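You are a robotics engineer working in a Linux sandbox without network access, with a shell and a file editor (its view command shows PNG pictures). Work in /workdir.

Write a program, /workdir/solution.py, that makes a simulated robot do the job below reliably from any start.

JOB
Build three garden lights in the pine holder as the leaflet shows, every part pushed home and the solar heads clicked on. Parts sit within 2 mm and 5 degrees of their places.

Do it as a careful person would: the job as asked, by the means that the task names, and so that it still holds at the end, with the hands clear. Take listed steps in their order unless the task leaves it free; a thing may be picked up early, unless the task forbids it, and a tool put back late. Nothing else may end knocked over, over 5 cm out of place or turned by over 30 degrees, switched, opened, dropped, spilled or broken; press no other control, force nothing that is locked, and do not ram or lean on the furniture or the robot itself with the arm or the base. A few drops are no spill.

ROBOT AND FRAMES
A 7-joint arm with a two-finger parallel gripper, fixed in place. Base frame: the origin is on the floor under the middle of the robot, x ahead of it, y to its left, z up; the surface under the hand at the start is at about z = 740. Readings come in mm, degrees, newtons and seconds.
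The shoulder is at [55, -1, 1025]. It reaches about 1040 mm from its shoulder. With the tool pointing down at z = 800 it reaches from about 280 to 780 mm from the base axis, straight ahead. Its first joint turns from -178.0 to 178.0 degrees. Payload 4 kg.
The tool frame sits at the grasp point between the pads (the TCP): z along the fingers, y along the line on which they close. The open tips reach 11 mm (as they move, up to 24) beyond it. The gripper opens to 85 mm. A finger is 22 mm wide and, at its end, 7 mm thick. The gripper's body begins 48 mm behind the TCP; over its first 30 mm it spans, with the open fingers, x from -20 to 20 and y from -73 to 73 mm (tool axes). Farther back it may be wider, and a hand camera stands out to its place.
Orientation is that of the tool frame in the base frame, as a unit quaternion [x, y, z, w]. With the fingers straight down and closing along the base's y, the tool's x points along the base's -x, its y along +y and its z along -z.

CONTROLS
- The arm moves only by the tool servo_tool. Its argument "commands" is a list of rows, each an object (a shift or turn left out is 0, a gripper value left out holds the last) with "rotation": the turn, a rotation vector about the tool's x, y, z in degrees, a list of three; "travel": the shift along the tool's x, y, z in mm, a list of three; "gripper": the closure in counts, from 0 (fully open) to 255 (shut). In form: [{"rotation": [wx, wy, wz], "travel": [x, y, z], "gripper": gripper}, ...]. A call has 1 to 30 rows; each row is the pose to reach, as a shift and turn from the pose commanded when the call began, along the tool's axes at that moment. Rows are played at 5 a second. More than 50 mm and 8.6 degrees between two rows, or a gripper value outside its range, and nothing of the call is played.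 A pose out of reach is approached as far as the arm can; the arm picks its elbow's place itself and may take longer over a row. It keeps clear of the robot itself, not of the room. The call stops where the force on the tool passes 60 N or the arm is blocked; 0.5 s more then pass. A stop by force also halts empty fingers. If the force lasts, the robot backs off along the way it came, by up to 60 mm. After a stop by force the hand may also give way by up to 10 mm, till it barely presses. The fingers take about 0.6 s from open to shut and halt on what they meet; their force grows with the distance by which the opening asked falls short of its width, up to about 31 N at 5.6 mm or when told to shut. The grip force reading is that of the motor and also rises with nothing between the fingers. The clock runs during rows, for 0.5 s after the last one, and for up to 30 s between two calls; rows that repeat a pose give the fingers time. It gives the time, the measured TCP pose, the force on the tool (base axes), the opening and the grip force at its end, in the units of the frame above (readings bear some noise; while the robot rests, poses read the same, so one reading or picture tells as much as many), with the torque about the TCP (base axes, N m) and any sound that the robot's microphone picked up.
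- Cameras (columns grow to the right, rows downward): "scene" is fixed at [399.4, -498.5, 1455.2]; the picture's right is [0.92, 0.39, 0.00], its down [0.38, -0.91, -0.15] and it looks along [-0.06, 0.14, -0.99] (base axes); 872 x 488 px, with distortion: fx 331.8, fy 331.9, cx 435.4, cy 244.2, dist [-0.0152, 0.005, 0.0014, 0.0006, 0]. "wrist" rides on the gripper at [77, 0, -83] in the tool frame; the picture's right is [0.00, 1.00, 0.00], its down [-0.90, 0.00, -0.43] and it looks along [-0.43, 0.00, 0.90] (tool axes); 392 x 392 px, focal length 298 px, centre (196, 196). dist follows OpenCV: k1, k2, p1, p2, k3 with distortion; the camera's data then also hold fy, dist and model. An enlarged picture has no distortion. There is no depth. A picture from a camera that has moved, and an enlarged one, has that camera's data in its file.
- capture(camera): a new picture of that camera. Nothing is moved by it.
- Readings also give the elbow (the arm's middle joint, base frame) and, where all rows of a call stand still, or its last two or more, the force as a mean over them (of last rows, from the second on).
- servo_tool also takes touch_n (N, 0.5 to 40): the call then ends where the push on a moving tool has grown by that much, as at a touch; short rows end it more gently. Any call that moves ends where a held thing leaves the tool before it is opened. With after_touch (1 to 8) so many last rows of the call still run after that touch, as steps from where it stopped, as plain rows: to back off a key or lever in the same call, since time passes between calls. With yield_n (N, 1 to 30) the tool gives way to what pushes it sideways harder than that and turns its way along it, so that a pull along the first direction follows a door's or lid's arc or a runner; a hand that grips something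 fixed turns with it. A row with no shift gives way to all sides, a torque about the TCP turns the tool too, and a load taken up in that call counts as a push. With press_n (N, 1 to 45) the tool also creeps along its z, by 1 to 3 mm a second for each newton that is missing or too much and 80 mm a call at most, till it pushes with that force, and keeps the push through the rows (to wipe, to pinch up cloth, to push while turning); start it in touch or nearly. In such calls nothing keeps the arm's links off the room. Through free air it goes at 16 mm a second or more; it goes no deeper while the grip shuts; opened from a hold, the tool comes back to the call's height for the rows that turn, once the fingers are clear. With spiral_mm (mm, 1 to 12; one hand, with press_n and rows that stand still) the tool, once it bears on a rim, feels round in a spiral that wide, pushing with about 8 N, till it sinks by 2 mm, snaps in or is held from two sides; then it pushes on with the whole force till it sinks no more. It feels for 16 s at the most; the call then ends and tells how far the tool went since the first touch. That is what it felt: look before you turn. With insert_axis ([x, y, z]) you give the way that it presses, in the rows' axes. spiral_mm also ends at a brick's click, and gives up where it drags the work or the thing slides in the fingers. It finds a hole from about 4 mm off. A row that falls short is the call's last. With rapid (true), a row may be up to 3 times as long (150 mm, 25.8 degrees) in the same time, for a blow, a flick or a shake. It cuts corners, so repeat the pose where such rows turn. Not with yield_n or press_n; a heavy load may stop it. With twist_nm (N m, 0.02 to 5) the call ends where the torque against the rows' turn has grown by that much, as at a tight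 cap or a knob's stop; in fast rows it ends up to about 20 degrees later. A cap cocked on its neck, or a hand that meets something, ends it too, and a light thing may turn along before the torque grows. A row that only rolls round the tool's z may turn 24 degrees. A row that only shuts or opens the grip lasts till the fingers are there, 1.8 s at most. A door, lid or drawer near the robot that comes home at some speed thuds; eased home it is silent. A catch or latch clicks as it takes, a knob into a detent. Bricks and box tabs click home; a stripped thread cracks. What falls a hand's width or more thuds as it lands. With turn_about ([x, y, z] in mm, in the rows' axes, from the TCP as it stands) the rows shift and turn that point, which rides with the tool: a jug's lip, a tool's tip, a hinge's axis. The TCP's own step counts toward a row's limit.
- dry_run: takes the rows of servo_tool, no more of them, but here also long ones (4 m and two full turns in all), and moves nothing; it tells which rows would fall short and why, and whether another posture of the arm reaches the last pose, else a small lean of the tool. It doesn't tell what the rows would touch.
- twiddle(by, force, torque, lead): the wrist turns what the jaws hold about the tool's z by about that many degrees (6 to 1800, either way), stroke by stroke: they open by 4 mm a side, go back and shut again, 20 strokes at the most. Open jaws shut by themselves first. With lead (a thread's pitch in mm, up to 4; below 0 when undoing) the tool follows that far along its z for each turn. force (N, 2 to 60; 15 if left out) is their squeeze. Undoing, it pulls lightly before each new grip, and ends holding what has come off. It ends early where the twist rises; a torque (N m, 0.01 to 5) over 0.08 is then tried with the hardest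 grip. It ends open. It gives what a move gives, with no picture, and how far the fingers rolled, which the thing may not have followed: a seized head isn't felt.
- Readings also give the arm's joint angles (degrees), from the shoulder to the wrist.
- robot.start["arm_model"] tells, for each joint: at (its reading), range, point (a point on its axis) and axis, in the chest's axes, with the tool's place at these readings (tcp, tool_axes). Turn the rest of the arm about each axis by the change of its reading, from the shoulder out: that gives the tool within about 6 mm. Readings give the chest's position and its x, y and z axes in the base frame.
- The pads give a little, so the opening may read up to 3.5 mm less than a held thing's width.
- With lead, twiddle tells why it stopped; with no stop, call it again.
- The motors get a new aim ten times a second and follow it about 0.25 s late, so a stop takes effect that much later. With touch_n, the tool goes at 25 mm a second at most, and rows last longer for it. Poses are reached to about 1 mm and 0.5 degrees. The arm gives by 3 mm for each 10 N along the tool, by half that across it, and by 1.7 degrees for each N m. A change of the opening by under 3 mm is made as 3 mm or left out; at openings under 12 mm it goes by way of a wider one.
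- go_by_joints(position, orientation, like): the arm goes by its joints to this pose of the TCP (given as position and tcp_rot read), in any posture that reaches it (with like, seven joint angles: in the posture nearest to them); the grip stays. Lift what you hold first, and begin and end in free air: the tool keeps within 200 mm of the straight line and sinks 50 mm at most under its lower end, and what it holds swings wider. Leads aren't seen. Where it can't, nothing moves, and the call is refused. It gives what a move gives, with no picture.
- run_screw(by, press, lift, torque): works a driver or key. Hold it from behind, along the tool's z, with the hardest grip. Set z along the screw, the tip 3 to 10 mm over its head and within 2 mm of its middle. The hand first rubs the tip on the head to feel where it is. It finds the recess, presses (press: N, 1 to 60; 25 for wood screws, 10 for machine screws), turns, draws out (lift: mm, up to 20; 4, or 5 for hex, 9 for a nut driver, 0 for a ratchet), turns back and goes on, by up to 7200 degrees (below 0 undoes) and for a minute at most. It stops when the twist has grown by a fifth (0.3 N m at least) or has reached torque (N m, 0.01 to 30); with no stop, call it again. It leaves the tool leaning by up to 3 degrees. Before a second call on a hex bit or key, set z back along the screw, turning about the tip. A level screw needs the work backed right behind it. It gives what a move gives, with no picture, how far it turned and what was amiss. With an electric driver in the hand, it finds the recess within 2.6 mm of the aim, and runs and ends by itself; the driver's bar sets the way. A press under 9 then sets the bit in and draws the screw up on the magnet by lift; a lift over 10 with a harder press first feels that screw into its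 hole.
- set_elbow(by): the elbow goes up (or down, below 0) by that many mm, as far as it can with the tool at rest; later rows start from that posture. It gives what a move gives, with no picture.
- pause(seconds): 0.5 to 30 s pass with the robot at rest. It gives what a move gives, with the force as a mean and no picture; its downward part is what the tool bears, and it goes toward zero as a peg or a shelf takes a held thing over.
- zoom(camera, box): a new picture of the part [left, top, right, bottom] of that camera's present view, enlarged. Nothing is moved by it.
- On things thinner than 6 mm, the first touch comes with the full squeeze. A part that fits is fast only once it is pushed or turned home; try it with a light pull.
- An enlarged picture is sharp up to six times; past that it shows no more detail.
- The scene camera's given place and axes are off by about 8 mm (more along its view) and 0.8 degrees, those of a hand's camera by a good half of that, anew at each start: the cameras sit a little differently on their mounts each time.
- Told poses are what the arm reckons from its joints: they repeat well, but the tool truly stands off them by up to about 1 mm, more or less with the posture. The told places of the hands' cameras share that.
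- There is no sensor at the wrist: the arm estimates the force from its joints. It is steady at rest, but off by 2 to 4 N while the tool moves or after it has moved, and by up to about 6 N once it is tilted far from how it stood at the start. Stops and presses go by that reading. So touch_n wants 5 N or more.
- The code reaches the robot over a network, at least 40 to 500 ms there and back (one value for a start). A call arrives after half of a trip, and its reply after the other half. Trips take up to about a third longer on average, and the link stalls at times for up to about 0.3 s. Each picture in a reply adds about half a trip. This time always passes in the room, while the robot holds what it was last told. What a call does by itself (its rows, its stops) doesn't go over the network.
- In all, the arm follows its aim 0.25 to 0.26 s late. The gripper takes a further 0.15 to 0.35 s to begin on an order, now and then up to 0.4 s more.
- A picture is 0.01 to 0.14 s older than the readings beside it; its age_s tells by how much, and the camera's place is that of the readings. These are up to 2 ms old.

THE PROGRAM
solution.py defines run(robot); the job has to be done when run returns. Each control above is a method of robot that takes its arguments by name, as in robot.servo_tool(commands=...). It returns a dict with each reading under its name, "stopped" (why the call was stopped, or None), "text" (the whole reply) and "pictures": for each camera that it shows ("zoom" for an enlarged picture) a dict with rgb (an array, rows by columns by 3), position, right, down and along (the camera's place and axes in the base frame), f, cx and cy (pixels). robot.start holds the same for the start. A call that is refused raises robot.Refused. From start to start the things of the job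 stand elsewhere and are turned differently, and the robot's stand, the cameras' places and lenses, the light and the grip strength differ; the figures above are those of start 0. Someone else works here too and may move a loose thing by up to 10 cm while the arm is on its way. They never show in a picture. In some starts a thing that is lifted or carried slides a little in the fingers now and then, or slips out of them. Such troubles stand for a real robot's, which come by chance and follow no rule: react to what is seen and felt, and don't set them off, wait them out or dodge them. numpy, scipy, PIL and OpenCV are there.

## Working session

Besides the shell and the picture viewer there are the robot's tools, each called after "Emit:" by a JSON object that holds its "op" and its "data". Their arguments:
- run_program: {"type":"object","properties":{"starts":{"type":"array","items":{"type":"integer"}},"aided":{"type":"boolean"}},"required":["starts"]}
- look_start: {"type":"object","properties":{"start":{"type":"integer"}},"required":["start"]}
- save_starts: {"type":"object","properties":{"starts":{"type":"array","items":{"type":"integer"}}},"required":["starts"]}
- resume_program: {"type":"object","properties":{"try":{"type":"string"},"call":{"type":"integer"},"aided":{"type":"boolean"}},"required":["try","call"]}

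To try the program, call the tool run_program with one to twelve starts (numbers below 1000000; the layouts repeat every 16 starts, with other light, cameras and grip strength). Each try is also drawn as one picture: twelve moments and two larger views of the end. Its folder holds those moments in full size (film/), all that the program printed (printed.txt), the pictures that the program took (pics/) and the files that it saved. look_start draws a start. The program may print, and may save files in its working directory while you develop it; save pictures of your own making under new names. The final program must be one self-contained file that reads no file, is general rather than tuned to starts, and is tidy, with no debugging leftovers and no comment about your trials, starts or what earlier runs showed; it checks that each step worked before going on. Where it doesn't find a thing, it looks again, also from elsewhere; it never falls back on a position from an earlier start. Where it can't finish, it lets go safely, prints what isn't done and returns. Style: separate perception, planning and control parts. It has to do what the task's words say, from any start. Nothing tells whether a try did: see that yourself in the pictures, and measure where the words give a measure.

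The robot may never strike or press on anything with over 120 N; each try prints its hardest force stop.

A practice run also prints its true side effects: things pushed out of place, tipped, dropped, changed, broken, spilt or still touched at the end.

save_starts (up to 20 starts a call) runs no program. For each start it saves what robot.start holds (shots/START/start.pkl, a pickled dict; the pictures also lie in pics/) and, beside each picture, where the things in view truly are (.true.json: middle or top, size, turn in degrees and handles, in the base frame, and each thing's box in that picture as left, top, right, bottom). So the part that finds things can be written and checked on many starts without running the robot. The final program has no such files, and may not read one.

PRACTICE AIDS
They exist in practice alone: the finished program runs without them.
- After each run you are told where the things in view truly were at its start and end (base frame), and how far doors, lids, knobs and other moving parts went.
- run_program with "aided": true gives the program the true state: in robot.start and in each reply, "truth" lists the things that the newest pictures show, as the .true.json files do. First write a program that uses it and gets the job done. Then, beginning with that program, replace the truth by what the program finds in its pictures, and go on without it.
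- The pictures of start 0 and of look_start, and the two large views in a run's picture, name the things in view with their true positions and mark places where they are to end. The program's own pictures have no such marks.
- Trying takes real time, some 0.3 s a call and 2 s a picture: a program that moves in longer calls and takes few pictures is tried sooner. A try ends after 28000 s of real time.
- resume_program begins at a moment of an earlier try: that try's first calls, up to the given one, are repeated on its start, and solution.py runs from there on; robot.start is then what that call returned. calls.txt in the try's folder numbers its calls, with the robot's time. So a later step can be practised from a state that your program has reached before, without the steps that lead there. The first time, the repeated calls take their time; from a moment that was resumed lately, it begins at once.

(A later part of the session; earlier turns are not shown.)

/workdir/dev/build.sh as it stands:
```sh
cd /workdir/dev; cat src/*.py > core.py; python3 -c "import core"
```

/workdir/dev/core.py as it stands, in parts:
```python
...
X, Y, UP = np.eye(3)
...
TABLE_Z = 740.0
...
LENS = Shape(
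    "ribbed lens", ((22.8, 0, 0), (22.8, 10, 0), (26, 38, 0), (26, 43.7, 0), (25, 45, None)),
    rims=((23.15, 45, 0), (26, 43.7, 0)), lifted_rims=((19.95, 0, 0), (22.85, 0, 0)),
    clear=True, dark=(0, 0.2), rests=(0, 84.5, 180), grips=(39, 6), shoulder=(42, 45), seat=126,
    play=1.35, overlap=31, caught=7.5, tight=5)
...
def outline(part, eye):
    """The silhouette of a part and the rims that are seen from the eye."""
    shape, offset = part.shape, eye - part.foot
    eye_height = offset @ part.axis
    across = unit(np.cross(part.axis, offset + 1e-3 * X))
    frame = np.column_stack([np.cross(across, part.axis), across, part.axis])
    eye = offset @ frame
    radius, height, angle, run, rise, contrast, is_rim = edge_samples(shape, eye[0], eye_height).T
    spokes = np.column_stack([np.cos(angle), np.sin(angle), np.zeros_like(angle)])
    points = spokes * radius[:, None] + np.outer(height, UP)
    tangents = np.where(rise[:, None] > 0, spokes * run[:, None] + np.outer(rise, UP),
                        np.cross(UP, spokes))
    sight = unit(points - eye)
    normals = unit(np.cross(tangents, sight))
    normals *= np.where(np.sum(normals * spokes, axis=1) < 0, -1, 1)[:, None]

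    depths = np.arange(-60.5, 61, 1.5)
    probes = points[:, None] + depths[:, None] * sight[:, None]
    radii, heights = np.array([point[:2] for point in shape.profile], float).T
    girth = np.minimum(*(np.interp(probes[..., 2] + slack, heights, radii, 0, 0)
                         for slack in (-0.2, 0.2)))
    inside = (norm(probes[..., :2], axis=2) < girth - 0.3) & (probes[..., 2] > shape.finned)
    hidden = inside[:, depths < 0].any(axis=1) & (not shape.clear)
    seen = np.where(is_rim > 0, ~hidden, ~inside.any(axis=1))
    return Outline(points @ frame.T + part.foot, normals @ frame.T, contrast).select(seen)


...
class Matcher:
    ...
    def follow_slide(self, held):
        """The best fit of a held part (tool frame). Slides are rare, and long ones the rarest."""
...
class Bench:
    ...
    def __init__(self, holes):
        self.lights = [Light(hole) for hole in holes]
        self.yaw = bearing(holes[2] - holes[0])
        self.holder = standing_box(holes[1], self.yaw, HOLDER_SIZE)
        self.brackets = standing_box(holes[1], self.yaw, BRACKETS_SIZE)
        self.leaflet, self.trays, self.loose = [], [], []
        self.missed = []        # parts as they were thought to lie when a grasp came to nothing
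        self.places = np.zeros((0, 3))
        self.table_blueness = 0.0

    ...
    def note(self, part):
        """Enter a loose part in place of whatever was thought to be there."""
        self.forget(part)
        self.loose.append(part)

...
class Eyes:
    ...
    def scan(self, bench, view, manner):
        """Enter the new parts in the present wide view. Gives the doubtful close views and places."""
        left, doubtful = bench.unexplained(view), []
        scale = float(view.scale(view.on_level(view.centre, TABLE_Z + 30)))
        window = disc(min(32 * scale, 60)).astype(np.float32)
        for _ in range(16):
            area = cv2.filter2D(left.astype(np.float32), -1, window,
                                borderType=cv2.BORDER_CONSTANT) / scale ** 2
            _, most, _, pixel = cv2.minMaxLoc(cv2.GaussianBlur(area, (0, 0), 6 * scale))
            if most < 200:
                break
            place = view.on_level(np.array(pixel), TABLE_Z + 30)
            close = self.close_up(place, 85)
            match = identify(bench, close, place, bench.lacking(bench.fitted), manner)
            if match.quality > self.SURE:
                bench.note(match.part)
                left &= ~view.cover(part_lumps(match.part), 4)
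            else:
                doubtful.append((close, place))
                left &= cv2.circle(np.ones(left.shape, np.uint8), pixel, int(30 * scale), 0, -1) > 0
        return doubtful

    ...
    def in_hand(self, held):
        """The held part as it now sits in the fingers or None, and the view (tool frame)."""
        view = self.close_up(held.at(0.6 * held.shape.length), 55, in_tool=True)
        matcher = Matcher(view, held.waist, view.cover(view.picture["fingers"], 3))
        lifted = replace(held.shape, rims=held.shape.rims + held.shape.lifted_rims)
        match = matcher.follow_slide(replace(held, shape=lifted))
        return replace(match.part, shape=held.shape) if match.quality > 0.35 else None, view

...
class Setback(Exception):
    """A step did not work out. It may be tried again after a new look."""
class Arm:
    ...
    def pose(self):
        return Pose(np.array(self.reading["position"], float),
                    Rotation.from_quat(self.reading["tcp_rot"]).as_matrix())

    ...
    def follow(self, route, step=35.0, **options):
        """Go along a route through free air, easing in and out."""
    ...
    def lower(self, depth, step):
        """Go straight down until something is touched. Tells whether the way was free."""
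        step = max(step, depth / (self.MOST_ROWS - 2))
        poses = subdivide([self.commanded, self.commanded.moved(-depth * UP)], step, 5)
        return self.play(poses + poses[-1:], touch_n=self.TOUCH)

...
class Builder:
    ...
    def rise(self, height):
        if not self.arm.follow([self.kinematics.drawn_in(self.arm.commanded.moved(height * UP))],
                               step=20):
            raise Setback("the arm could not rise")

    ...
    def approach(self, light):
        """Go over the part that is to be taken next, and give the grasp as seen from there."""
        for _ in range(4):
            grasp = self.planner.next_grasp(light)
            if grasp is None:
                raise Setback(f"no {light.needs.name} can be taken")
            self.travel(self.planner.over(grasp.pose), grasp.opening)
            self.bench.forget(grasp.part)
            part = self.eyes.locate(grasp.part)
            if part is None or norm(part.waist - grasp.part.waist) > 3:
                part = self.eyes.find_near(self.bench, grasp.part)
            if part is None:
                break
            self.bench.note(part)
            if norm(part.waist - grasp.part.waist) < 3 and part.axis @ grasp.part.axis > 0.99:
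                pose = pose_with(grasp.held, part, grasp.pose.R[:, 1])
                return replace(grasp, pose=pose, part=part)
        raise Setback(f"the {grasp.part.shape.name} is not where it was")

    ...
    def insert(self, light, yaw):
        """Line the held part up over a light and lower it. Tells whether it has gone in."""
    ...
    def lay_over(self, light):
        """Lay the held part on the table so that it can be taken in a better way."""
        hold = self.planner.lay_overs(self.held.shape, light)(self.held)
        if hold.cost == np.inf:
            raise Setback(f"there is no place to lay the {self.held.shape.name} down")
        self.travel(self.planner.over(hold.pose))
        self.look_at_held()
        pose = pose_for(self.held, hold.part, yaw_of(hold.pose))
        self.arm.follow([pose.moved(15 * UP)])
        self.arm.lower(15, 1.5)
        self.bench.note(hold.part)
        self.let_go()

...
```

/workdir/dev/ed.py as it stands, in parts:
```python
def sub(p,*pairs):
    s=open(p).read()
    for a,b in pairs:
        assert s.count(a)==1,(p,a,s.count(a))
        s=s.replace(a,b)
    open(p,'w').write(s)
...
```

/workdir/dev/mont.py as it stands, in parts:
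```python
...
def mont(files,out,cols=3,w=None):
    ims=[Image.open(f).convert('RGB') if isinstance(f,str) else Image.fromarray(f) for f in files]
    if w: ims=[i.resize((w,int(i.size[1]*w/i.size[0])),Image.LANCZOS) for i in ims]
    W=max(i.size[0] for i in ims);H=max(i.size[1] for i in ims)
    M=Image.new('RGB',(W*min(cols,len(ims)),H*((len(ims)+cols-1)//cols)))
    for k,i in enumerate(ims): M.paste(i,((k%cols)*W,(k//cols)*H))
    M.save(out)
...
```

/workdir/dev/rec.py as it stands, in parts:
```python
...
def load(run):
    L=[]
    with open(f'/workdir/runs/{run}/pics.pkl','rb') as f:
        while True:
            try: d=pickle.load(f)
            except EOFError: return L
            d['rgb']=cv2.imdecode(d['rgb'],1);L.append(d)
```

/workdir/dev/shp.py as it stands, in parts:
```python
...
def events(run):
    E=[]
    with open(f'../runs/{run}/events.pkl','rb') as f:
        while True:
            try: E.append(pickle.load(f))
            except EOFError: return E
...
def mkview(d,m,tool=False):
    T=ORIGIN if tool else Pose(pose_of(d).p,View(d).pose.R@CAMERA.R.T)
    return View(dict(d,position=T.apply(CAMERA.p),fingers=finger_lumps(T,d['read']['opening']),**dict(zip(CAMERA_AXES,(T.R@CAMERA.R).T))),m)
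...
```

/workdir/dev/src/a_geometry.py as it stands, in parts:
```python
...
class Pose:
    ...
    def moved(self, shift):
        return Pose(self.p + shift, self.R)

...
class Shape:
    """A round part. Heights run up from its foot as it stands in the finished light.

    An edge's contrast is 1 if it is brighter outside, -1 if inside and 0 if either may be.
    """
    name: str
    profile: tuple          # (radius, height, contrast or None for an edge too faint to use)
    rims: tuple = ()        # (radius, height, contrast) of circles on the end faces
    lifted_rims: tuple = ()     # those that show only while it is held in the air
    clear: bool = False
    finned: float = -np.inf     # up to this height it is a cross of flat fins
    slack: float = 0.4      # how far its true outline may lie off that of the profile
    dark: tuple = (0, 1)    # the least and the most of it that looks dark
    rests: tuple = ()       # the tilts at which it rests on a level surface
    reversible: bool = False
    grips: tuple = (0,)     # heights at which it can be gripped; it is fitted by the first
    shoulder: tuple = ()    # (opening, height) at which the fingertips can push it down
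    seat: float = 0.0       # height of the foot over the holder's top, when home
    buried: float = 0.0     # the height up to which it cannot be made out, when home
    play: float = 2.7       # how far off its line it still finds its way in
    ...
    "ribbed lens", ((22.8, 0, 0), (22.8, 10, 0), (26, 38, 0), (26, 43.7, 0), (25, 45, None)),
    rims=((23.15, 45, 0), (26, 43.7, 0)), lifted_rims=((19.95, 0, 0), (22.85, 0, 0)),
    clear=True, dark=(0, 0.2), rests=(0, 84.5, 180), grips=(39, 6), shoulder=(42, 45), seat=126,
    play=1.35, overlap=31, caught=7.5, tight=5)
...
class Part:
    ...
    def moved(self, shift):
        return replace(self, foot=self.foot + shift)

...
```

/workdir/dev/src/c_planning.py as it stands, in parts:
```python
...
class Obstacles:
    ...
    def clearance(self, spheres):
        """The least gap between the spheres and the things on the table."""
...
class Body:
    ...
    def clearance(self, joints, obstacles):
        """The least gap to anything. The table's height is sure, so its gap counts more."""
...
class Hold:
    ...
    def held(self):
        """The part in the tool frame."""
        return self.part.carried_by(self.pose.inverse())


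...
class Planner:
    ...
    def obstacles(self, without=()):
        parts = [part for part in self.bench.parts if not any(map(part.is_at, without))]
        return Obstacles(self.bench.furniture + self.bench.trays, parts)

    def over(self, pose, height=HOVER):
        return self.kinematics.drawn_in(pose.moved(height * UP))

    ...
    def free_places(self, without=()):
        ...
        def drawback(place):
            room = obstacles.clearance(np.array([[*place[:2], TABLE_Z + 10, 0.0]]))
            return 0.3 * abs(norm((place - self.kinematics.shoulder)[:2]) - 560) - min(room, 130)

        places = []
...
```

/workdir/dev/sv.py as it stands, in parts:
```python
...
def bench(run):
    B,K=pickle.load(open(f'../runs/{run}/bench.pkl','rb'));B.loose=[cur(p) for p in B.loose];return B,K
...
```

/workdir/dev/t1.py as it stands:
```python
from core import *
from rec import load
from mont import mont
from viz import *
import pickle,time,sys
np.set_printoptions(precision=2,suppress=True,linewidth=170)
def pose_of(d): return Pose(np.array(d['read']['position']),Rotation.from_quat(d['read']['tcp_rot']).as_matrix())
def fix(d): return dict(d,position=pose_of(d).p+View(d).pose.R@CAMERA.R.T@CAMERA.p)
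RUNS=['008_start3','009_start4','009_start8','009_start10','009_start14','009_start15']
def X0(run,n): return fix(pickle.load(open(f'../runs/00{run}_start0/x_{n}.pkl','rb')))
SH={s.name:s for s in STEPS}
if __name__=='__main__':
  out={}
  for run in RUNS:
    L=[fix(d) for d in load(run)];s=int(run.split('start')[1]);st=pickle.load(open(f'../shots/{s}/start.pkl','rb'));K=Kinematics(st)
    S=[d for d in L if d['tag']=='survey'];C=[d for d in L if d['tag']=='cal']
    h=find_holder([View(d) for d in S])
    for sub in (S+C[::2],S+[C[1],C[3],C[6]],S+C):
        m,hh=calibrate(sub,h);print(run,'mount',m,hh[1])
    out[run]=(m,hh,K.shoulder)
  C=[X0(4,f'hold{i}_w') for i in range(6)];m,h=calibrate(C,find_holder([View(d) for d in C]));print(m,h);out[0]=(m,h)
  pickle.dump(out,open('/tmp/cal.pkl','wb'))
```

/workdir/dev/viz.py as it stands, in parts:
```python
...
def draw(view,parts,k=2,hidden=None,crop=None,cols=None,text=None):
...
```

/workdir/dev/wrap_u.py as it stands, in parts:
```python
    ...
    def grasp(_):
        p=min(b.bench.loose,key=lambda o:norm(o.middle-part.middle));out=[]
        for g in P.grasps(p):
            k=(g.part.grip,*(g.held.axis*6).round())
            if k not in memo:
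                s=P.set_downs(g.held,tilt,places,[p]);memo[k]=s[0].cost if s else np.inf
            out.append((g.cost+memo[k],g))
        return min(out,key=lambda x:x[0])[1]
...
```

```bash
cd /workdir/dev; cat wrap_u.py; echo ------; cat wrap.py; echo ------; cat dbg.py; echo -----; cat te.py; echo ----; cat sm.sh ln.sh; echo ---; cat ed.py; ls ../runs | tail -12
```

```text
"""dev test of the regrasp chain: parts are first set down gently in other rests"""
import sys; sys.path.insert(0,'/workdir/dev')
import dbg,core
from core import *
def turn(b,part,tilt):
    P=b.planner;light=b.bench.lights[0];places=P.free_places([part])[:3];memo={}
    def grasp(_):
        p=min(b.bench.loose,key=lambda o:norm(o.middle-part.middle));out=[]
        for g in P.grasps(p):
            k=(g.part.grip,*(g.held.axis*6).round())
            if k not in memo:
                s=P.set_downs(g.held,tilt,places,[p]);memo[k]=s[0].cost if s else np.inf
            out.append((g.cost+memo[k],g))
        return min(out,key=lambda x:x[0])[1]
    P.next_grasp=grasp;P.lay_overs=lambda shape,light:lambda held:min(P.set_downs(held,tilt,places)[:40:4],key=lambda h:h.cost+(min([g.cost for g in P.grasps(h.part) if g.held.tilt<50],default=999) if tilt<180 else 0))
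    try: b.fetch(light);b.look_at_held();b.lay_over(light)
    finally: del P.next_grasp,P.lay_overs
    return b.bench.loose[-1]
def job(R):
    b=Builder(R);b.advance()
    for shape,tilts in ((HEAD,(90,180)),(LENS,(84.5,180)),(SPIKE,(84.5,))):
        p=min((p for p in b.bench.loose if p.shape is shape),key=lambda p:abs(norm(p.middle[:2])-600)-min(200,b.bench.distance_to_lights(p.middle)))
        try:
            for t in tilts: p=turn(b,p,t)
        except (Setback,IndexError,ValueError) as e:
            print('preparing',shape.name,repr(e))
            b.arm.settle()
            if b.is_holding(): b.lay_over(b.bench.lights[0])
            b.recover()
    R.say('PREPARED');b.survey(TOPPLED);b.build()
def run(robot): dbg.go(robot,job)
------
import sys; sys.path.insert(0,'/workdir/dev')
import dbg
def run(robot): dbg.go(robot)
------
"""dev instrumentation: logs what perception and planning return"""
import core,numpy as np,time,pickle,traceback
from core import *
from rec import Rec
np.set_printoptions(precision=1,suppress=True,linewidth=200)
MAXREC=12
def fmt(x):
    if isinstance(x,Part): return f'<{x.shape.name.split()[-1]} m{x.middle} t{x.tilt:.1f} y{bearing(x.axis):.0f}>'
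    if isinstance(x,Hold): return f'<hold c{x.cost:.0f} {fmt(x.pose)} {fmt(x.part)}>'
    if isinstance(x,Pose): return f'<{x.p} yaw{wrap(yaw_of(x)):.0f} lean{degrees(atan2(x.R[2,0],-x.R[2,2])):.0f}>'
    if isinstance(x,Match): return f'q{x.quality:.2f}{fmt(x.part)}'
    if isinstance(x,Light): return f'<light{x.hole} {len(x.parts)}>'
    if isinstance(x,(View,Bench)): return ''
    if isinstance(x,(tuple,list)): return ' '.join(fmt(y) for y in x)
    return str(x)
def instrument(R):
    ev=open('events.pkl','wb');best=[]
    def wrapm(cls,name,pre=False):
        f=getattr(cls,name,None)
        if f is None: return
        def g(self,*a,**k):
            if name=='recover':
                R.rec=R.__dict__.get('rec',0)+1
                if R.rec>MAXREC: raise RuntimeError('too many setbacks')
            if pre: R.say('>>',name,fmt(a))
            if cls is Eyes: R.tag=name;best.clear()
            t=time.process_time()
            try: r=f(self,*a,**k)
            except Setback as e: R.say('!!',name,e);raise
            if not pre or r is not None:
                ex=''
                if cls is Eyes:
                    b=sorted(best,key=lambda m:-m.quality)
                    ex=' '.join(f'{m.part.shape.name.split()[-1]}{m.part.tilt:.0f}:{m.quality:.2f}' for m in b[:3])
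                    pickle.dump((name,R.n,self.mount,a,r[0] if isinstance(r,tuple) else r),ev);ev.flush()
                R.say('  =',name,fmt(a),'->',fmt(r),ex,f'{time.process_time()-t:.1f}s')
            if name in('survey','look_round'): R.say('   loose',fmt(self.bench.loose))
            if name=='find_bench': R.mount=self.eyes.mount;R.say('   mount',self.eyes.mount.round(2).tolist(),fmt(self.bench.lights))
            return r
        setattr(cls,name,g)
    f0=Matcher.fits
    def fit(s,*a,**k): r=f0(s,*a,**k);best.append(r[0]);return r
    Matcher.fits=fit
    fi=core.identify
    def ident(bench,view,place,shapes,toppled):
        best.clear();t=time.process_time();r=fi(bench,view,place,shapes,toppled)
        b=sorted(best,key=lambda m:-m.quality)
        R.say('  = identify',toppled,place,'->',fmt(r),' '.join(f'{m.part.shape.name.split()[-1]}{m.part.tilt:.0f}:{m.quality:.2f}' for m in b[:3]),f'{time.process_time()-t:.1f}s')
        pickle.dump(('identify',view.picture['n'],R.mount,(place,toppled),r.part if r.quality>.48 else None),ev);ev.flush()
        return r
    core.identify=ident
    for n in 'locate in_hand on_light find_near'.split(): wrapm(Eyes,n)
    for n in 'find_bench survey look_round fetch insert lay_over push_home finish recover choose_seating let_go inspect withdraw travel_'.split(): wrapm(Builder,n,True)
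    wrapm(Planner,'next_grasp')
def go(robot,fn=None):
    R=Rec(robot);instrument(R)
    try: (fn or core.run)(R)
    except Exception: traceback.print_exc(file=R.f);print(traceback.format_exc()[-400:])
    R.say('END real',round(time.time()-R.t0),'sim',R.last['time_s'])
-----
"""te.py kinds shape runs: perception vs truth"""
from shp import *
def truth_of(d,p):
    T=[t for t in d['truth'] or [] if t['name']==p.shape.name]
    return min(T,key=lambda t:norm(p.middle-t['centre']),default=None)
def runs(A): return [g.split('/')[-1] for a in A for g in sorted(glob.glob(f'../runs/{a}*'))]
if __name__=='__main__':
  for run in runs(sys.argv[3:]):
    P={d['n']:d for d in load(run)};print(run);last=None
    for name,n,m,a,r in events(run):
        if name not in sys.argv[1].split(',') or r is None or sys.argv[2] not in r.shape.name: continue
        d=P[n];w=lambda p:cur(p).carried_by(pose_of(d)) if name=='in_hand' else cur(p)
        t=truth_of(d,w(r))
        if t is None: print(n,'no truth');continue
        e=w(r).middle-t['centre']
        if last is not None and norm(last-t['centre'])<20: continue
        last=np.array(t['centre'])
        print(' ',n,name,r.shape.name.split()[-1],'err',e.round(1),'prior err',(w(a[0]).middle-t['centre']).round(1) if isinstance(a[0],Part) else '','tilt %.0f/%s'%(w(r).tilt,t.get('tilt')),t['size'],d['read']['opening'])
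----
# sm.sh runprefix: summary of runs
for d in /workdir/runs/$1*/; do echo "== $(basename $d) parts $(grep -c 'on_light.*-> <' $d/log.txt) snaps $(grep -c snap $d/log.txt) $(grep END $d/log.txt)"; grep -n '!!\|>> push_home\|>> lay_over\|thud\|Error\|out of reach' $d/log.txt | sed -E 's/<light[^>]*>//; s/ F \[.*q \[[^]]*\]//' | cut -c1-${2:-170}; done
# ln.sh run from to : condensed raw lines
sed -n "$2,$3p" /workdir/runs/$1/log.txt | grep -v 'pause\|^>> choose' | sed -E 's/<light[^>]*>//; s/servo_ comma=/r/; s/ t [0-9.]+ \[/ [/; s/ g [0-9.]+ q/ q/; s/(in_hand) <[^>]*> ->/\1/; s/, /,/g; s/ +/ /g' | cut -c1-${4:-150}
---
def sub(p,*pairs):
    s=open(p).read()
    for a,b in pairs:
        assert s.count(a)==1,(p,a,s.count(a))
        s=s.replace(a,b)
    open(p,'w').write(s)
def between(p,a,b,new):
    s=open(p).read();i=s.index(a);j=s.index(b,i) if b else len(s)
    open(p,'w').write(s[:i]+new+s[j:])
A,B,C,D,E=['/workdir/dev/src/'+n+'.py' for n in 'a_geometry b_perception c_planning d_control e_job'.split()]
023_start77
023_start78
023_start80
023_start83
024_start77
024_start78
024_start85
024_start86
025_start85
025_start86
025_start87
025_start88
```

```bash
cd /workdir/dev; cat shp.py rec.py viz.py mont.py | head -120; for s in 85 86 87; do echo "=== $s"; n=$(grep -n PREPARED ../runs/025_start$s/log.txt | cut -d: -f1); tail -n +$n ../runs/025_start$s/log.txt | grep -n 'identify\|loose\|!!' | grep -v 'q0.[6-9]\|q1' | cut -c1-260 | head -14; done
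```

```text
"""edge residuals by edge class"""
from t1 import *
import collections,glob
def events(run):
    E=[]
    with open(f'../runs/{run}/events.pkl','rb') as f:
        while True:
            try: E.append(pickle.load(f))
            except EOFError: return E
def cur(p): return Part(SH[p.shape.name],p.foot,p.axis)
def mkview(d,m,tool=False):
    T=ORIGIN if tool else Pose(pose_of(d).p,View(d).pose.R@CAMERA.R.T)
    return View(dict(d,position=T.apply(CAMERA.p),fingers=finger_lumps(T,d['read']['opening']),**dict(zip(CAMERA_AXES,(T.R@CAMERA.R).T))),m)
def collect(runs,kinds):
    D=collections.defaultdict(list)
    for run in runs:
        P={d['n']:d for d in load(run)}
        for name,n,m,a,r in events(run):
            if name not in kinds or r is None: continue
            p=cur(r);v=mkview(P[n],m)
            if p.shape is not SPIKE and name!='on_light':
                if p.tilt>3: continue
                z=752 if p.shape is STEM else 740
                top=v.on_level(v.project(p.top),z+p.shape.length);p=Part(p.shape,np.r_[top[:2],z],UP)
            M=Matcher(v,p.middle,v.cover(v.picture['fingers'],3));p=M.fit([p],(2,2,0),(5,5,.02,.02,.02,3)).part
            e,_=M.visible(p);o,s=M.offsets(e,1.0);h=(e.points-p.foot)@p.axis;rad=e.points-p.foot-np.outer(h,p.axis);rr=norm(rad,axis=1)
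            px,ac=e.in_picture(v);sl=v.lookup(M.slopes[M.FINE],px);u,w=ac.T[...,None]
            sq=edge_strength(sl[:,0]*u+sl[:,1]*w,e.contrast);sk=np.abs(sl[:,1]*u-sl[:,0]*w).mean(-1);vote=np.maximum(sq-1.5*sk,0)/(abs(sq)+.06)
            pts=[q[:2] for q in p.shape.profile+p.shape.rims];hs=[q[1] for q in p.shape.profile]
            for i in range(len(h)):
                k=[q for q in pts if abs(q[0]-rr[i])+abs(q[1]-h[i])<.01]
                key=('c',round(k[0][1],1),round(k[0][0],1)) if k else ('s',round(hs[np.searchsorted(hs,h[i])-1],1),0)
                D[(p.shape.name,)+key].append((o[i],s[i],e.normals[i]@rad[i]/rr[i],e.normals[i]@p.axis,vote[i],sq[i]))
    for k in sorted(D):
        A=np.array(D[k]);w=A[:,1].copy()
        if len(A)<12: continue
        for _ in range(5):
            J=A[:,2:4];x=np.linalg.solve((J.T*w)@J+np.diag([.01,.3 if k[1]=='c' else 1e3]),(J.T*w)@A[:,0]);r=A[:,0]-J@x;w=A[:,1]/(1+(r/.2)**2)
        print(k[0].split()[-1],*k[1:],'n',len(A),'dr,dh',x,'mad %.2f vote %.2f slope %.2f'%(np.median(abs(r)),A[:,4].mean(),np.median(A[:,5])))
if __name__=='__main__': collect([g.split('/')[-1] for a in sys.argv[2:] for g in glob.glob(f'../runs/{a}*')],sys.argv[1].split(','))
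"""dev proxy: logs calls, keeps pictures with truth"""
import pickle,time,numpy as np,cv2
class Rec:
    def __init__(s,robot):
        s.r=robot;s.start=robot.start;s.Refused=robot.Refused;s.f=open('log.txt','w');s.n=0;s.last=robot.start;s.pf=open('pics.pkl','wb');s.t0=time.time();s.truth=robot.start.get('truth');s.tag=''
    def say(s,*a): print(*a,file=s.f,flush=True)
    def __getattr__(s,name):
        def call(**k):
            s.n+=1
            kk={a:(len(b) if a=='commands' else np.round(b,2).tolist() if isinstance(b,(list,float)) else b) for a,b in k.items()}
            try: r=getattr(s.r,name)(**k)
            except s.r.Refused as e: s.say(f'#{s.n}',name,kk,'REFUSED',e);raise
            if 'position' in r:
                s.last=r
                ex={a:b for a,b in r.items() if a not in('text','truth','pictures','elbow','chest position','chest axes',"joints allow a turn about the tool's z of",'time_s','position','tcp_rot','ft_force','mean force','moment','opening','gripper_force','joint angles','stopped') and not a.startswith('stopped in')}
                s.say(f'#{s.n}',name[:6],*[f'{a[:5]}={b}' for a,b in kk.items() if a not in('position','orientation','like')],'t',r['time_s'],r['position'],'F',r['ft_force'],'o',r['opening'],'g',r['gripper_force'],'q',[int(round(x)) for x in r['joint angles']],(r['stopped'] or '')[:60],ex or '')
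            for cam,c in r.get('pictures',{}).items():
                s.truth=r.get('truth');c['n']=s.n
                d=dict(c);d['rgb']=cv2.imencode('.png',c['rgb'])[1];d.update(n=s.n,cam=cam,tag=s.tag,truth=r.get('truth'),read={a:s.last[a] for a in('position','tcp_rot','opening','joint angles')})
                pickle.dump(d,s.pf);s.pf.flush()
            return r
        return call
def load(run):
    L=[]
    with open(f'/workdir/runs/{run}/pics.pkl','rb') as f:
        while True:
            try: d=pickle.load(f)
            except EOFError: return L
            d['rgb']=cv2.imdecode(d['rgb'],1);L.append(d)
from core import *
def draw(view,parts,k=2,hidden=None,crop=None,cols=None,text=None):
    im=cv2.resize(np.clip(view.rgb,0,255).astype(np.uint8),None,fx=k,fy=k,interpolation=cv2.INTER_CUBIC)
    if hidden is not None:
        c,_=cv2.findContours(cv2.resize(hidden.astype(np.uint8),None,fx=k,fy=k,interpolation=0),cv2.RETR_LIST,cv2.CHAIN_APPROX_NONE);cv2.drawContours(im,c,-1,(255,255,0),1)
    for i,p in enumerate(parts):
        e=p if isinstance(p,Outline) else outline(p,view.pose.p)
        for u,v in (view.project(e.points)+.5)*k-.5:
            if abs(u)<1e4 and abs(v)<1e4: cv2.circle(im,(int(round(u*16)),int(round(v*16))),14,cols[i] if cols else (255,0,0),-1,cv2.LINE_AA,4)
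    if crop is not None:
        u,v=(view.project(crop[0])+.5)*k;h=crop[1]*view.scale(crop[0])*k
        im=cv2.getRectSubPix(im,(int(2*h),int(2*h)),(float(u),float(v)))
    if text: cv2.putText(im,text,(4,16),0,.55,(255,255,0),1,cv2.LINE_AA)
    return im
def drawbox(im,view,b,col=(255,0,0),k=1):
    c=(view.project(b.corners())+.5)*k-.5
    for i in range(8):
        for j in range(i):
            if bin(i^j).count('1')==1: cv2.line(im,tuple(np.rint(c[i]).astype(int)),tuple(np.rint(c[j]).astype(int)),col,1)
import sys
from PIL import Image
def mont(files,out,cols=3,w=None):
    ims=[Image.open(f).convert('RGB') if isinstance(f,str) else Image.fromarray(f) for f in files]
    if w: ims=[i.resize((w,int(i.size[1]*w/i.size[0])),Image.LANCZOS) for i in ims]
    W=max(i.size[0] for i in ims);H=max(i.size[1] for i in ims)
    M=Image.new('RGB',(W*min(cols,len(ims)),H*((len(ims)+cols-1)//cols)))
    for k,i in enumerate(ims): M.paste(i,((k%cols)*W,(k//cols)*H))
    M.save(out)
if __name__=='__main__':
    mont(sys.argv[3:],'/tmp/m.png',int(sys.argv[1]),int(sys.argv[2]))
=== 85
11:  = identify 1 [ 460.7 -405.   770. ] -> q0.52<lens m[ 459.3 -407.6  762.4] t0.0 y-31> lens180:0.60 lens0:0.52 head180:0.38 6.1s
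12:  = identify 1 [ 804.9 -385.2  770. ] -> q0.43<base m[ 822.5 -376.   764.3] t114.0 y-1> lens180:0.46 base59:0.45 base114:0.45 3.9s
20:  = identify 1 [ 464.3 -406.5  770. ] -> q0.37<lens m[ 450.6 -419.6  762.5] t179.8 y-114> lens180:0.45 lens0:0.36 spike101:0.34 6.1s
21:  = identify 1 [ 632.4 -291.9  770. ] -> q0.54<lens m[ 646.  -278.6  786.9] t84.6 y-90> lens85:0.68 lens85:0.59 stem90:0.46 12.5s
26:  = identify 1 [ 642.7 -264.3  770. ] -> q0.32<head m[ 635.1 -264.7  791.1] t89.9 y0> head90:0.47 head90:0.47 lens85:0.45 10.5s
33:  = identify 1 [654.2 -67.7 770. ] -> q0.18<spike m[ 624.8 -111.8  749.4] t84.4 y9> stem90:0.36 spike84:0.35 head90:0.32 4.1s
36:  = identify 1 [ 460.7 -405.   770. ] -> q0.52<lens m[ 459.3 -407.6  762.4] t0.0 y-31> lens180:0.60 lens0:0.52 lens85:0.32 0.7s
37:  = identify 1 [ 464.3 -406.5  770. ] -> q0.37<lens m[ 450.6 -419.6  762.5] t179.8 y-114> lens180:0.45 lens0:0.36 lens84:0.30 0.5s
38:  = identify 1 [ 632.4 -291.9  770. ] -> q0.54<lens m[ 646.  -278.6  786.9] t84.6 y-90> lens85:0.68 lens85:0.59 lens0:0.27 1.1s
39:  = identify 1 [ 642.7 -264.3  770. ] -> q0.29<lens m[ 649.7 -270.4  786.8] t84.5 y-3> lens85:0.45 lens85:0.44 lens0:0.32 1.5s
40:  = identify 1 [654.2 -67.7 770. ] -> q0.00None lens84:0.23 lens0:0.21 lens180:0.12 0.6s
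41:  = identify 2 [ 460.7 -405.   770. ] -> q0.51<lens m[ 462.8 -412.5  764.2] t23.1 y125> lens23:0.61 lens25:0.60 lens169:0.59 10.2s
42:  = identify 2 [ 464.3 -406.5  770. ] -> q0.41<lens m[ 462.6 -404.6  768.5] t39.5 y55> lens172:0.55 lens130:0.53 lens39:0.51 8.0s
43:  = identify 2 [ 632.4 -291.9  770. ] -> q0.50<lens m[ 645.4 -277.3  791.6] t88.8 y-90> lens89:0.64 lens90:0.63 lens90:0.56 19.8s
=== 86
17:  = identify 1 [326.6 314.  770. ] -> q0.59<head m[310.6 327.3 750. ] t0.1 y160> head0:0.59 lens0:0.58 head180:0.58 5.4s
21:  = identify 1 [206.6 571.3 770. ] -> q0.46<spike m[199.9 548.9 768.2] t101.0 y-111> stem90:0.45 stem90:0.44 stem90:0.43 10.7s
22:  = identify 1 [609.3 302.2 770. ] -> q0.29<stem m[623.5 275.5 772.4] t90.0 y135> stem90:0.45 stem90:0.45 lens85:0.38 13.6s
29:  = identify 1 [-24.8 670.8 770. ] -> q0.35<lens m[-41.9 676.3 762.5] t180.0 y12> lens180:0.43 base114:0.39 lens85:0.34 4.4s
34:  = identify 1 [-43.7 678.8 770. ] -> q0.40<lens m[-40.4 675.2 762.5] t0.0 y-68> lens0:0.40 lens180:0.40 head180:0.39 6.0s
35:  = identify 1 [609.3 302.2 770. ] -> q0.27<lens m[615.9 300.8 786.9] t84.5 y41> lens85:0.38 lens85:0.37 lens0:0.30 1.3s
36:  = identify 1 [-24.8 670.8 770. ] -> q0.35<lens m[-41.9 676.3 762.5] t180.0 y12> lens180:0.43 lens85:0.34 lens0:0.27 0.7s
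37:  = identify 1 [-43.7 678.8 770. ] -> q0.40<lens m[-40.4 675.2 762.5] t0.0 y-68> lens0:0.40 lens180:0.40 lens85:0.30 0.8s
38:  = identify 2 [609.3 302.2 770. ] -> q0.28<lens m[615.9 301.1 788. ] t89.1 y41> lens68:0.62 lens71:0.51 lens91:0.48 17.7s
39:  = identify 2 [-24.8 670.8 770. ] -> q0.37<lens m[-38.1 673.4 771. ] t64.1 y-20> lens176:0.47 lens64:0.47 lens66:0.45 7.3s
40:  = identify 2 [-43.7 678.8 770. ] -> q0.34<lens m[-38.5 674.7 764.5] t11.9 y109> lens138:0.50 lens148:0.48 lens134:0.47 9.7s
44:  = identify 1 [-43.8 678.9 770. ] -> q0.35<lens m[-41.4 674.4 762.5] t0.0 y-32> lens180:0.36 lens0:0.35 head180:0.34 5.7s
47:  = identify 1 [-22.9 663.3 770. ] -> q0.36<lens m[-41.5 675.1 764.9] t84.5 y-28> lens180:0.43 lens85:0.36 base114:0.34 5.1s
48:  = identify 1 [258. 340. 770.] -> q0.33<stem m[259.9 324.2 750.4] t90.0 y-20> stem90:0.35 spike84:0.30 head90:0.29 5.1s
=== 87
27:  = identify 1 [ 123.6 -573.2  770. ] -> q0.44<lens m[ 123.6 -572.2  762.5] t180.0 y140> lens180:0.52 head180:0.37 lens0:0.36 6.4s
30:  = identify 1 [ 126.5 -572.1  770. ] -> q0.38<lens m[ 120.5 -573.   762.5] t0.0 y80> lens180:0.43 lens0:0.38 head180:0.34 5.4s
31:  = identify 1 [ 123.6 -573.2  770. ] -> q0.44<lens m[ 123.6 -572.2  762.5] t180.0 y140> lens180:0.52 lens0:0.36 lens85:0.26 0.5s
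32:  = identify 1 [ 126.5 -572.1  770. ] -> q0.38<lens m[ 120.5 -573.   762.5] t0.0 y80> lens180:0.43 lens0:0.38 lens84:0.25 0.5s
33:  = identify 2 [ 123.6 -573.2  770. ] -> q0.32<lens m[ 125.9 -573.2  764.5] t13.0 y20> lens160:0.48 lens170:0.48 lens148:0.47 8.5s
34:  = identify 2 [ 126.5 -572.1  770. ] -> q0.30<lens m[ 117.8 -576.7  768.4] t20.5 y74> lens170:0.48 lens140:0.47 lens152:0.47 10.5s
37:  = identify 1 [ 125.3 -571.8  770. ] -> q0.34<lens m[ 136.8 -572.4  762.5] t179.9 y63> lens180:0.42 head180:0.35 lens0:0.32 5.9s
40:  = identify 1 [ 126.  -572.5  770. ] -> q0.41<lens m[ 127.1 -571.6  762.5] t0.1 y18> lens180:0.43 lens0:0.41 head180:0.36 7.1s
47:  = identify 1 [ 125.3 -571.8  770. ] -> q0.34<lens m[ 136.8 -572.4  762.5] t179.9 y63> lens180:0.42 lens0:0.32 lens85:0.27 0.7s
48:  = identify 1 [ 126.  -572.5  770. ] -> q0.41<lens m[ 127.1 -571.6  762.5] t0.1 y18> lens180:0.43 lens0:0.41 lens85:0.30 0.7s
49:  = identify 2 [ 125.3 -571.8  770. ] -> q0.32<lens m[ 123.4 -572.5  768.2] t31.3 y-179> lens170:0.49 lens140:0.46 lens150:0.46 12.3s
50:  = identify 2 [ 126.  -572.5  770. ] -> q0.35<lens m[ 128.2 -577.7  773.8] t22.2 y81> lens161:0.50 lens148:0.48 lens169:0.47 12.4s
57:  = identify 1 [ 123.9 -574.4  770. ] -> q0.36<lens m[ 123.5 -571.9  762.6] t179.8 y-142> lens180:0.44 lens85:0.35 base114:0.34 5.8s
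60:  = identify 1 [ 124.1 -574.8  770. ] -> q0.39<lens m[ 126.2 -570.3  762.5] t0.1 y1> lens180:0.42 lens0:0.39 head180:0.34 7.2s
```

```bash
cd /workdir/dev; cat > ul.py <<'E'
from te import *
from viz import draw
from mont import mont
ims=[]
for run,c in (('025_start85',(461,-405)),('025_start86',(-43,676)),('025_start87',(124,-574))):
    P={d['n']:d for d in load(run)};seen=set()
    for name,n,m,a,r in events(run):
        if name=='identify' and norm(a[0][:2]-c)<25 and n not in seen and len(seen)<2:
            seen.add(n);d=P[n];v=mkview(d,m)
            t=min((t for t in d['truth'] if 'lens' in t['name']),key=lambda t:norm(np.array(t['centre'][:2])-c))
            print(run,n,t)
            p=Part(LENS,np.array(t['centre'])+22.5*UP,-UP)
            ims+=[draw(v,[],2,crop=(p.middle,50)),draw(v,[p],2,crop=(p.middle,50))]
mont(ims,'/tmp/m.png',4,380)
E
rm -f /tmp/m.png; python3 ul.py
```

```text
025_start85 226 {'name': 'ribbed lens', 'centre': [461.0, -405.0, 763.0], 'size': [52.0, 52.0, 45.0], 'yaw': 150.0, 'tilt': 180, 'foot_top_z': [740.0, 785.0]}
025_start85 236 {'name': 'ribbed lens', 'centre': [461.0, -405.0, 763.0], 'size': [52.0, 52.0, 45.0], 'yaw': 150.0, 'tilt': 180, 'foot_top_z': [740.0, 785.0]}
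025_start86 171 {'name': 'ribbed lens', 'centre': [-47.0, 684.0, 764.0], 'size': [52.0, 52.0, 45.0], 'yaw': 108.0, 'tilt': 86, 'foot_top_z': [725.0, 802.0]}
025_start86 260 {'name': 'ribbed lens', 'centre': [-43.0, 676.0, 763.0], 'size': [52.0, 52.0, 45.0], 'yaw': 50.0, 'tilt': 180, 'foot_top_z': [740.0, 785.0]}
025_start87 165 {'name': 'ribbed lens', 'centre': [123.0, -568.0, 765.0], 'size': [52.0, 52.0, 45.0], 'yaw': 131.0, 'tilt': 85, 'foot_top_z': [733.0, 796.0]}
025_start87 254 {'name': 'ribbed lens', 'centre': [124.0, -572.0, 763.0], 'size': [52.0, 52.0, 45.0], 'yaw': 100.0, 'tilt': 180, 'foot_top_z': [740.0, 785.0]}
```

View /tmp/m.png

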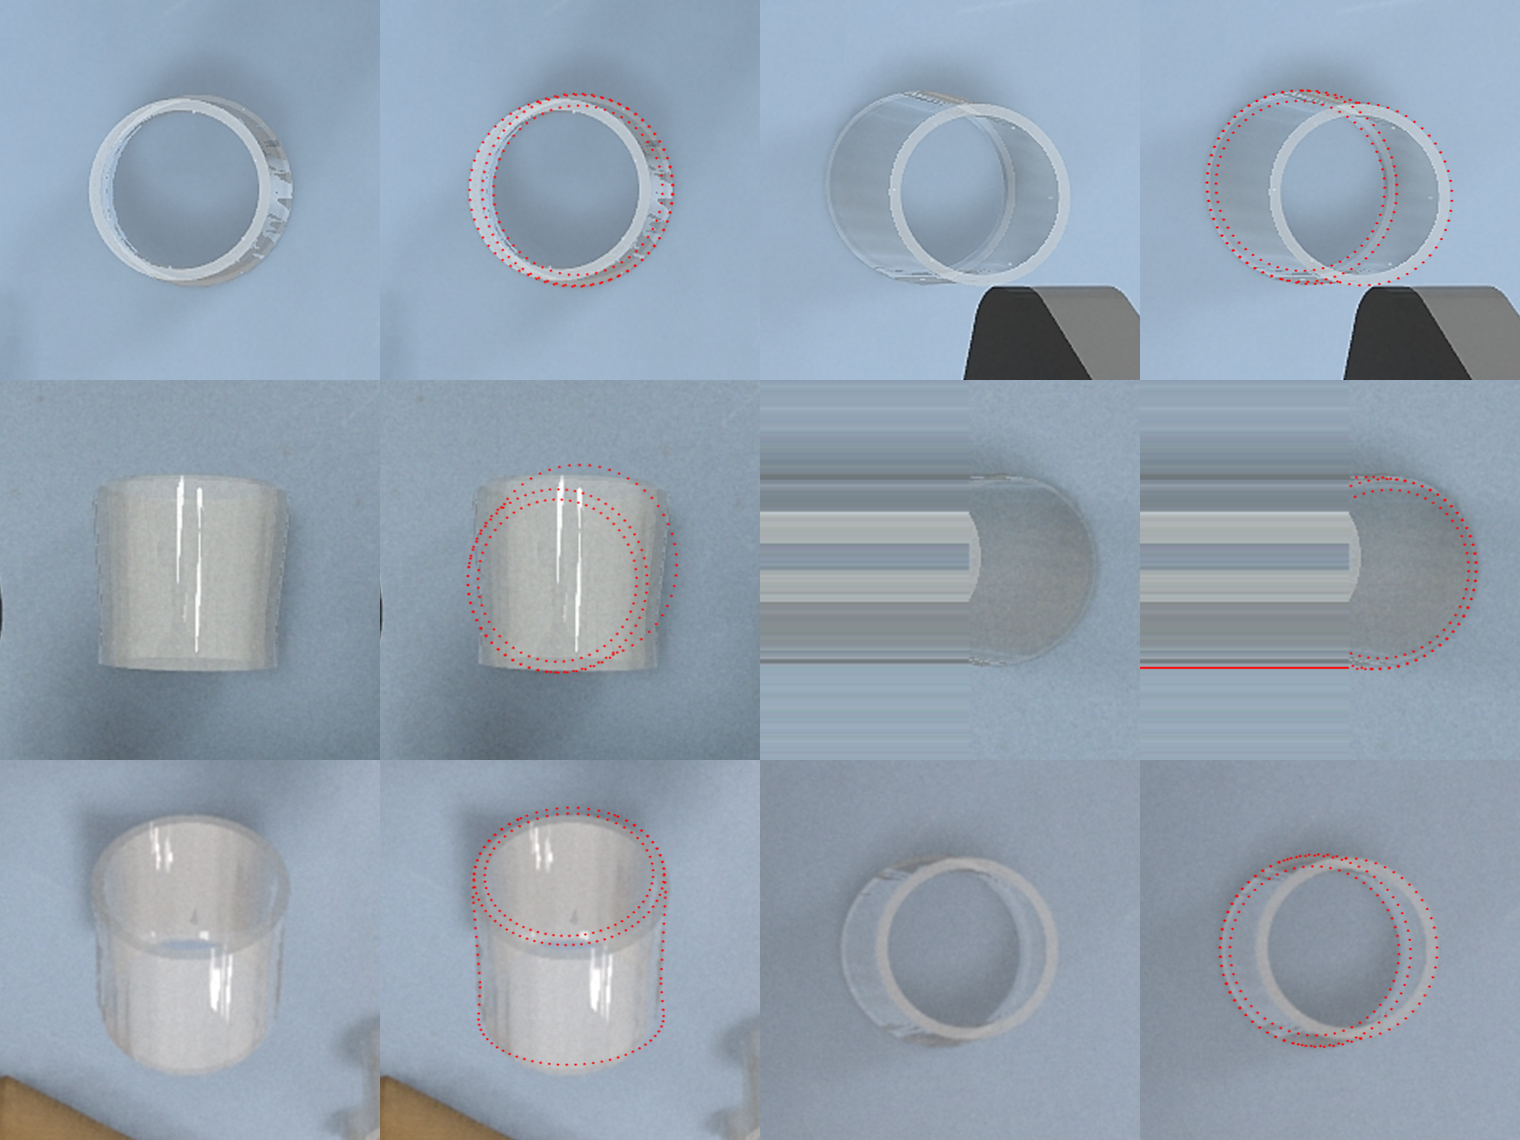

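```bash
cd /workdir/dev; cat > /tmp/e.py <<'E'
import sys; sys.path.insert(0,'/workdir/dev')
from ed import *
sub(A,("""    lifted_rims: tuple = ()     # those that show only while it is held in the air
    clear: bool = False
""","""    clear: bool = False
    lifted: bool = False    # in the air, a clear part also shows the rims of its far end
"""),
("""    rims=((23.15, 45, 0), (26, 43.7, 0)), lifted_rims=((19.95, 0, 0), (22.85, 0, 0)),
""","""    rims=((23.15, 45, 0), (26, 43.7, 0), (19.95, 0, 0), (22.85, 0, 0)),
"""))
sub(B,("""    hidden = inside[:, depths < 0].any(axis=1) & (not shape.clear)
""","""    far_end = (2 * height > shape.length) != (2 * eye_height > shape.length)
    hidden = far_end & (not shape.lifted) if shape.clear else inside[:, depths < 0].any(axis=1)
"""),
("""        lifted = replace(held.shape, rims=held.shape.rims + held.shape.lifted_rims)
        match = matcher.follow_slide(replace(held, shape=lifted))
""","""        match = matcher.follow_slide(replace(held, shape=replace(held.shape, lifted=True)))
"""),
("""        self.places = np.zeros((0, 3))
        self.table_blueness""","""        self.unclear = []       # places at which something may lie that was not made out
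        self.places = np.zeros((0, 3))
        self.table_blueness"""),
("""                doubtful.append((close, place))
""","""                doubtful.append((close, place))
                bench.unclear.append(place)
"""))
sub(C,("""            room = obstacles.clearance(np.array([[*place[:2], TABLE_Z + 10, 0.0]]))
            return 0.3 * abs(norm((place - self.kinematics.shoulder)[:2]) - 560) - min(room, 130)
""","""            room = min(130, obstacles.clearance(np.array([[*place[:2], TABLE_Z + 10, 0.0]])),
                       *(norm((place - other)[:2]) for other in self.bench.unclear))
            return 0.3 * abs(norm((place - self.kinematics.shoulder)[:2]) - 560) - room
"""))
sub(E,("""        self.arm.follow([pose.moved(15 * UP)])
        self.arm.lower(15, 1.5)
        self.bench.note(hold.part)
""","""        self.arm.follow([self.planner.over(pose, 60)])
        if not self.arm.follow([pose.moved(12 * UP)], step=5, touch_n=self.arm.TOUCH):
            self.bench.unclear.append(hold.part.middle)
            self.rise(self.planner.HOVER)
            raise Setback(f"something lies where the {self.held.shape.name} was to be laid")
        self.arm.lower(12, 1.5)
        self.bench.note(hold.part)
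"""),
("""            if part is None:
                break
            self.bench.note(part)
""","""            if part is None:
                self.bench.missed.append(grasp.part)
                break
            self.bench.note(part)
"""))
E
python3 /tmp/e.py; ./build.sh; cat ir2.py ir3.py; cat ir.py | head -50; grep -n lifted_rims *.py | grep -v core
```

```text
"""identify regression on cached cases"""
from ps import *
BS={n:B for n,B,K in benches()};R=[]
for i,(run,n,trays,tb,v,place,truth,names) in enumerate(pickle.load(open('ir_cases.pkl','rb'))):
    if i%2!=int(sys.argv[1]): continue
    B=BS[int(run.split('start')[1])%16];B.loose=[];B.missed=[];B.table_blueness=tb
    for nm in names:
        x=identify(B,v,place,[SH[nm]],TOPPLED)
        if x.part is None: continue
        t=truth_of(dict(truth=truth),x.part);ok=t is not None and norm(x.part.middle-t['centre'])<6 and (abs(x.part.tilt-(t.get('tilt') or 0))<8 or 'spike' in nm)
        near=min(truth,key=lambda t:norm((x.part.middle-t['centre'])[:2]),default=dict(name='-',centre=0*X))
        R.append((run,n,nm,round(x.part.tilt),x.quality,ok,i,x.part,near['name'] if norm((near['centre']-x.part.middle)[:2])<50 else '-'))
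pickle.dump(R,open(f'/tmp/is{sys.argv[1]}.pkl','wb'))
from ps import *
C=pickle.load(open('ir_cases.pkl','rb'));BS={n:B for n,B,K in benches()}
R=sum((pickle.load(open(f'/tmp/is{i}.pkl','rb')) for i in (0,1)),[]);D=collections.defaultdict(list)
np.set_printoptions(precision=2)
def fill(r):
    run,n,trays,tb,v,place,truth,names=C[r[6]];p=cur(r[7]);M=Matcher(v,place,BS[int(run.split('start')[1])%16].hidden_in(v))
    tint=blueness_of(cv2.GaussianBlur(M.colours,(0,0),1.5))-tb;light=M.colours.mean(2);light/=np.percentile(light[~M.hidden],70)
    fg=(tint<-.1)&(tint>WOOD_TINT)|(light<.4)
    ins=v.cover(part_lumps(p));ring=grown(ins,9*M.scale)&~grown(ins,2*M.scale)&~M.hidden
    return fg[ins&~M.hidden].mean(),fg[ring].mean()
for r in R: D[r[2][-4:],int(round(r[3]/90))*90,bool(r[5])].append((r[4],*(fill(r) if len(sys.argv)>1 else (0,0)),r))
for k in sorted(D):
    L=sorted(D[k],key=lambda x:x[0]+.3*(x[1]-2*x[2]));A=np.array([x[:3] for x in L])
    print(*k,len(L),*[f'{nm}{np.percentile(A[:,j],[0,50,100])}' for j,nm in enumerate(('q','in','out')) if A[:,j].any()],' '.join(f'({x[3][0][2]}{x[3][0][-2:]}:{x[3][1]} {x[0]:.2f} {x[1]:.1f} {x[2]:.1f} {x[3][8][-4:]})' for x in (L[:3] if k[2] else L[-3:])))
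"""identify regression: true toppled parts and phantoms.  ir.py part(0/1)"""
from ps import *
BS={n:B for n,B,K in benches()}
def cases():
    for run in runs(['023_start7','023_start80','024','019_start69','019_start64','022_start75']):
        L=load(run);P={d['n']:d for d in L};B=BS[int(run.split('start')[1])%16];seen=[]
        tb=np.median([Colours(View(d)).table_blueness for d in [d for d in L if d['cam']=='wrist'][:5]])
        for name,n,m,a,r in events(run):
            if name!='identify' or a[1]!=1: continue
            d=P[n];key=np.r_[a[0],d['read']['position']]
            if any(norm(key-k)<30 for k in seen): continue
            seen.append(key);B.loose=[];B.missed=[];B.table_blueness=tb
            yield run,n,B,mkview(d,m),a[0],d
def texture(v,p):
    M=Matcher(v,p.middle);ins=shrunk(v.cover(part_lumps(p)),2*M.scale)
    s=norm(M.slopes[M.FINE].mean(-1),axis=-1);return np.median(s[ins]) if ins.any() else 0,np.median(s)
if __name__=='__main__':
  R=[]
  for i,(run,n,B,v,place,d) in enumerate(cases()):
    if i%2!=int(sys.argv[1]): continue
    for sh in (SPIKE,STEM,LENS,HEAD):
        x=identify(B,v,place,[sh],TOPPLED)
        if x.part is None or x.quality<.3: continue
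        t=truth_of(d,x.part);ok=t is not None and norm(x.part.middle-t['centre'])<6 and (abs(x.part.tilt-(t.get('tilt') or 0))<8 or sh is SPIKE)
        near=min(d['truth'],key=lambda t:norm((x.part.middle-t['centre'])[:2]),default=dict(name='-'))['name']
        R.append((run,n,sh.name,round(x.part.tilt),x.quality,ok,*texture(v,x.part),near,x.part.middle))
  pickle.dump(R,open(f'/tmp/ir{sys.argv[1]}.pkl','wb'))
```

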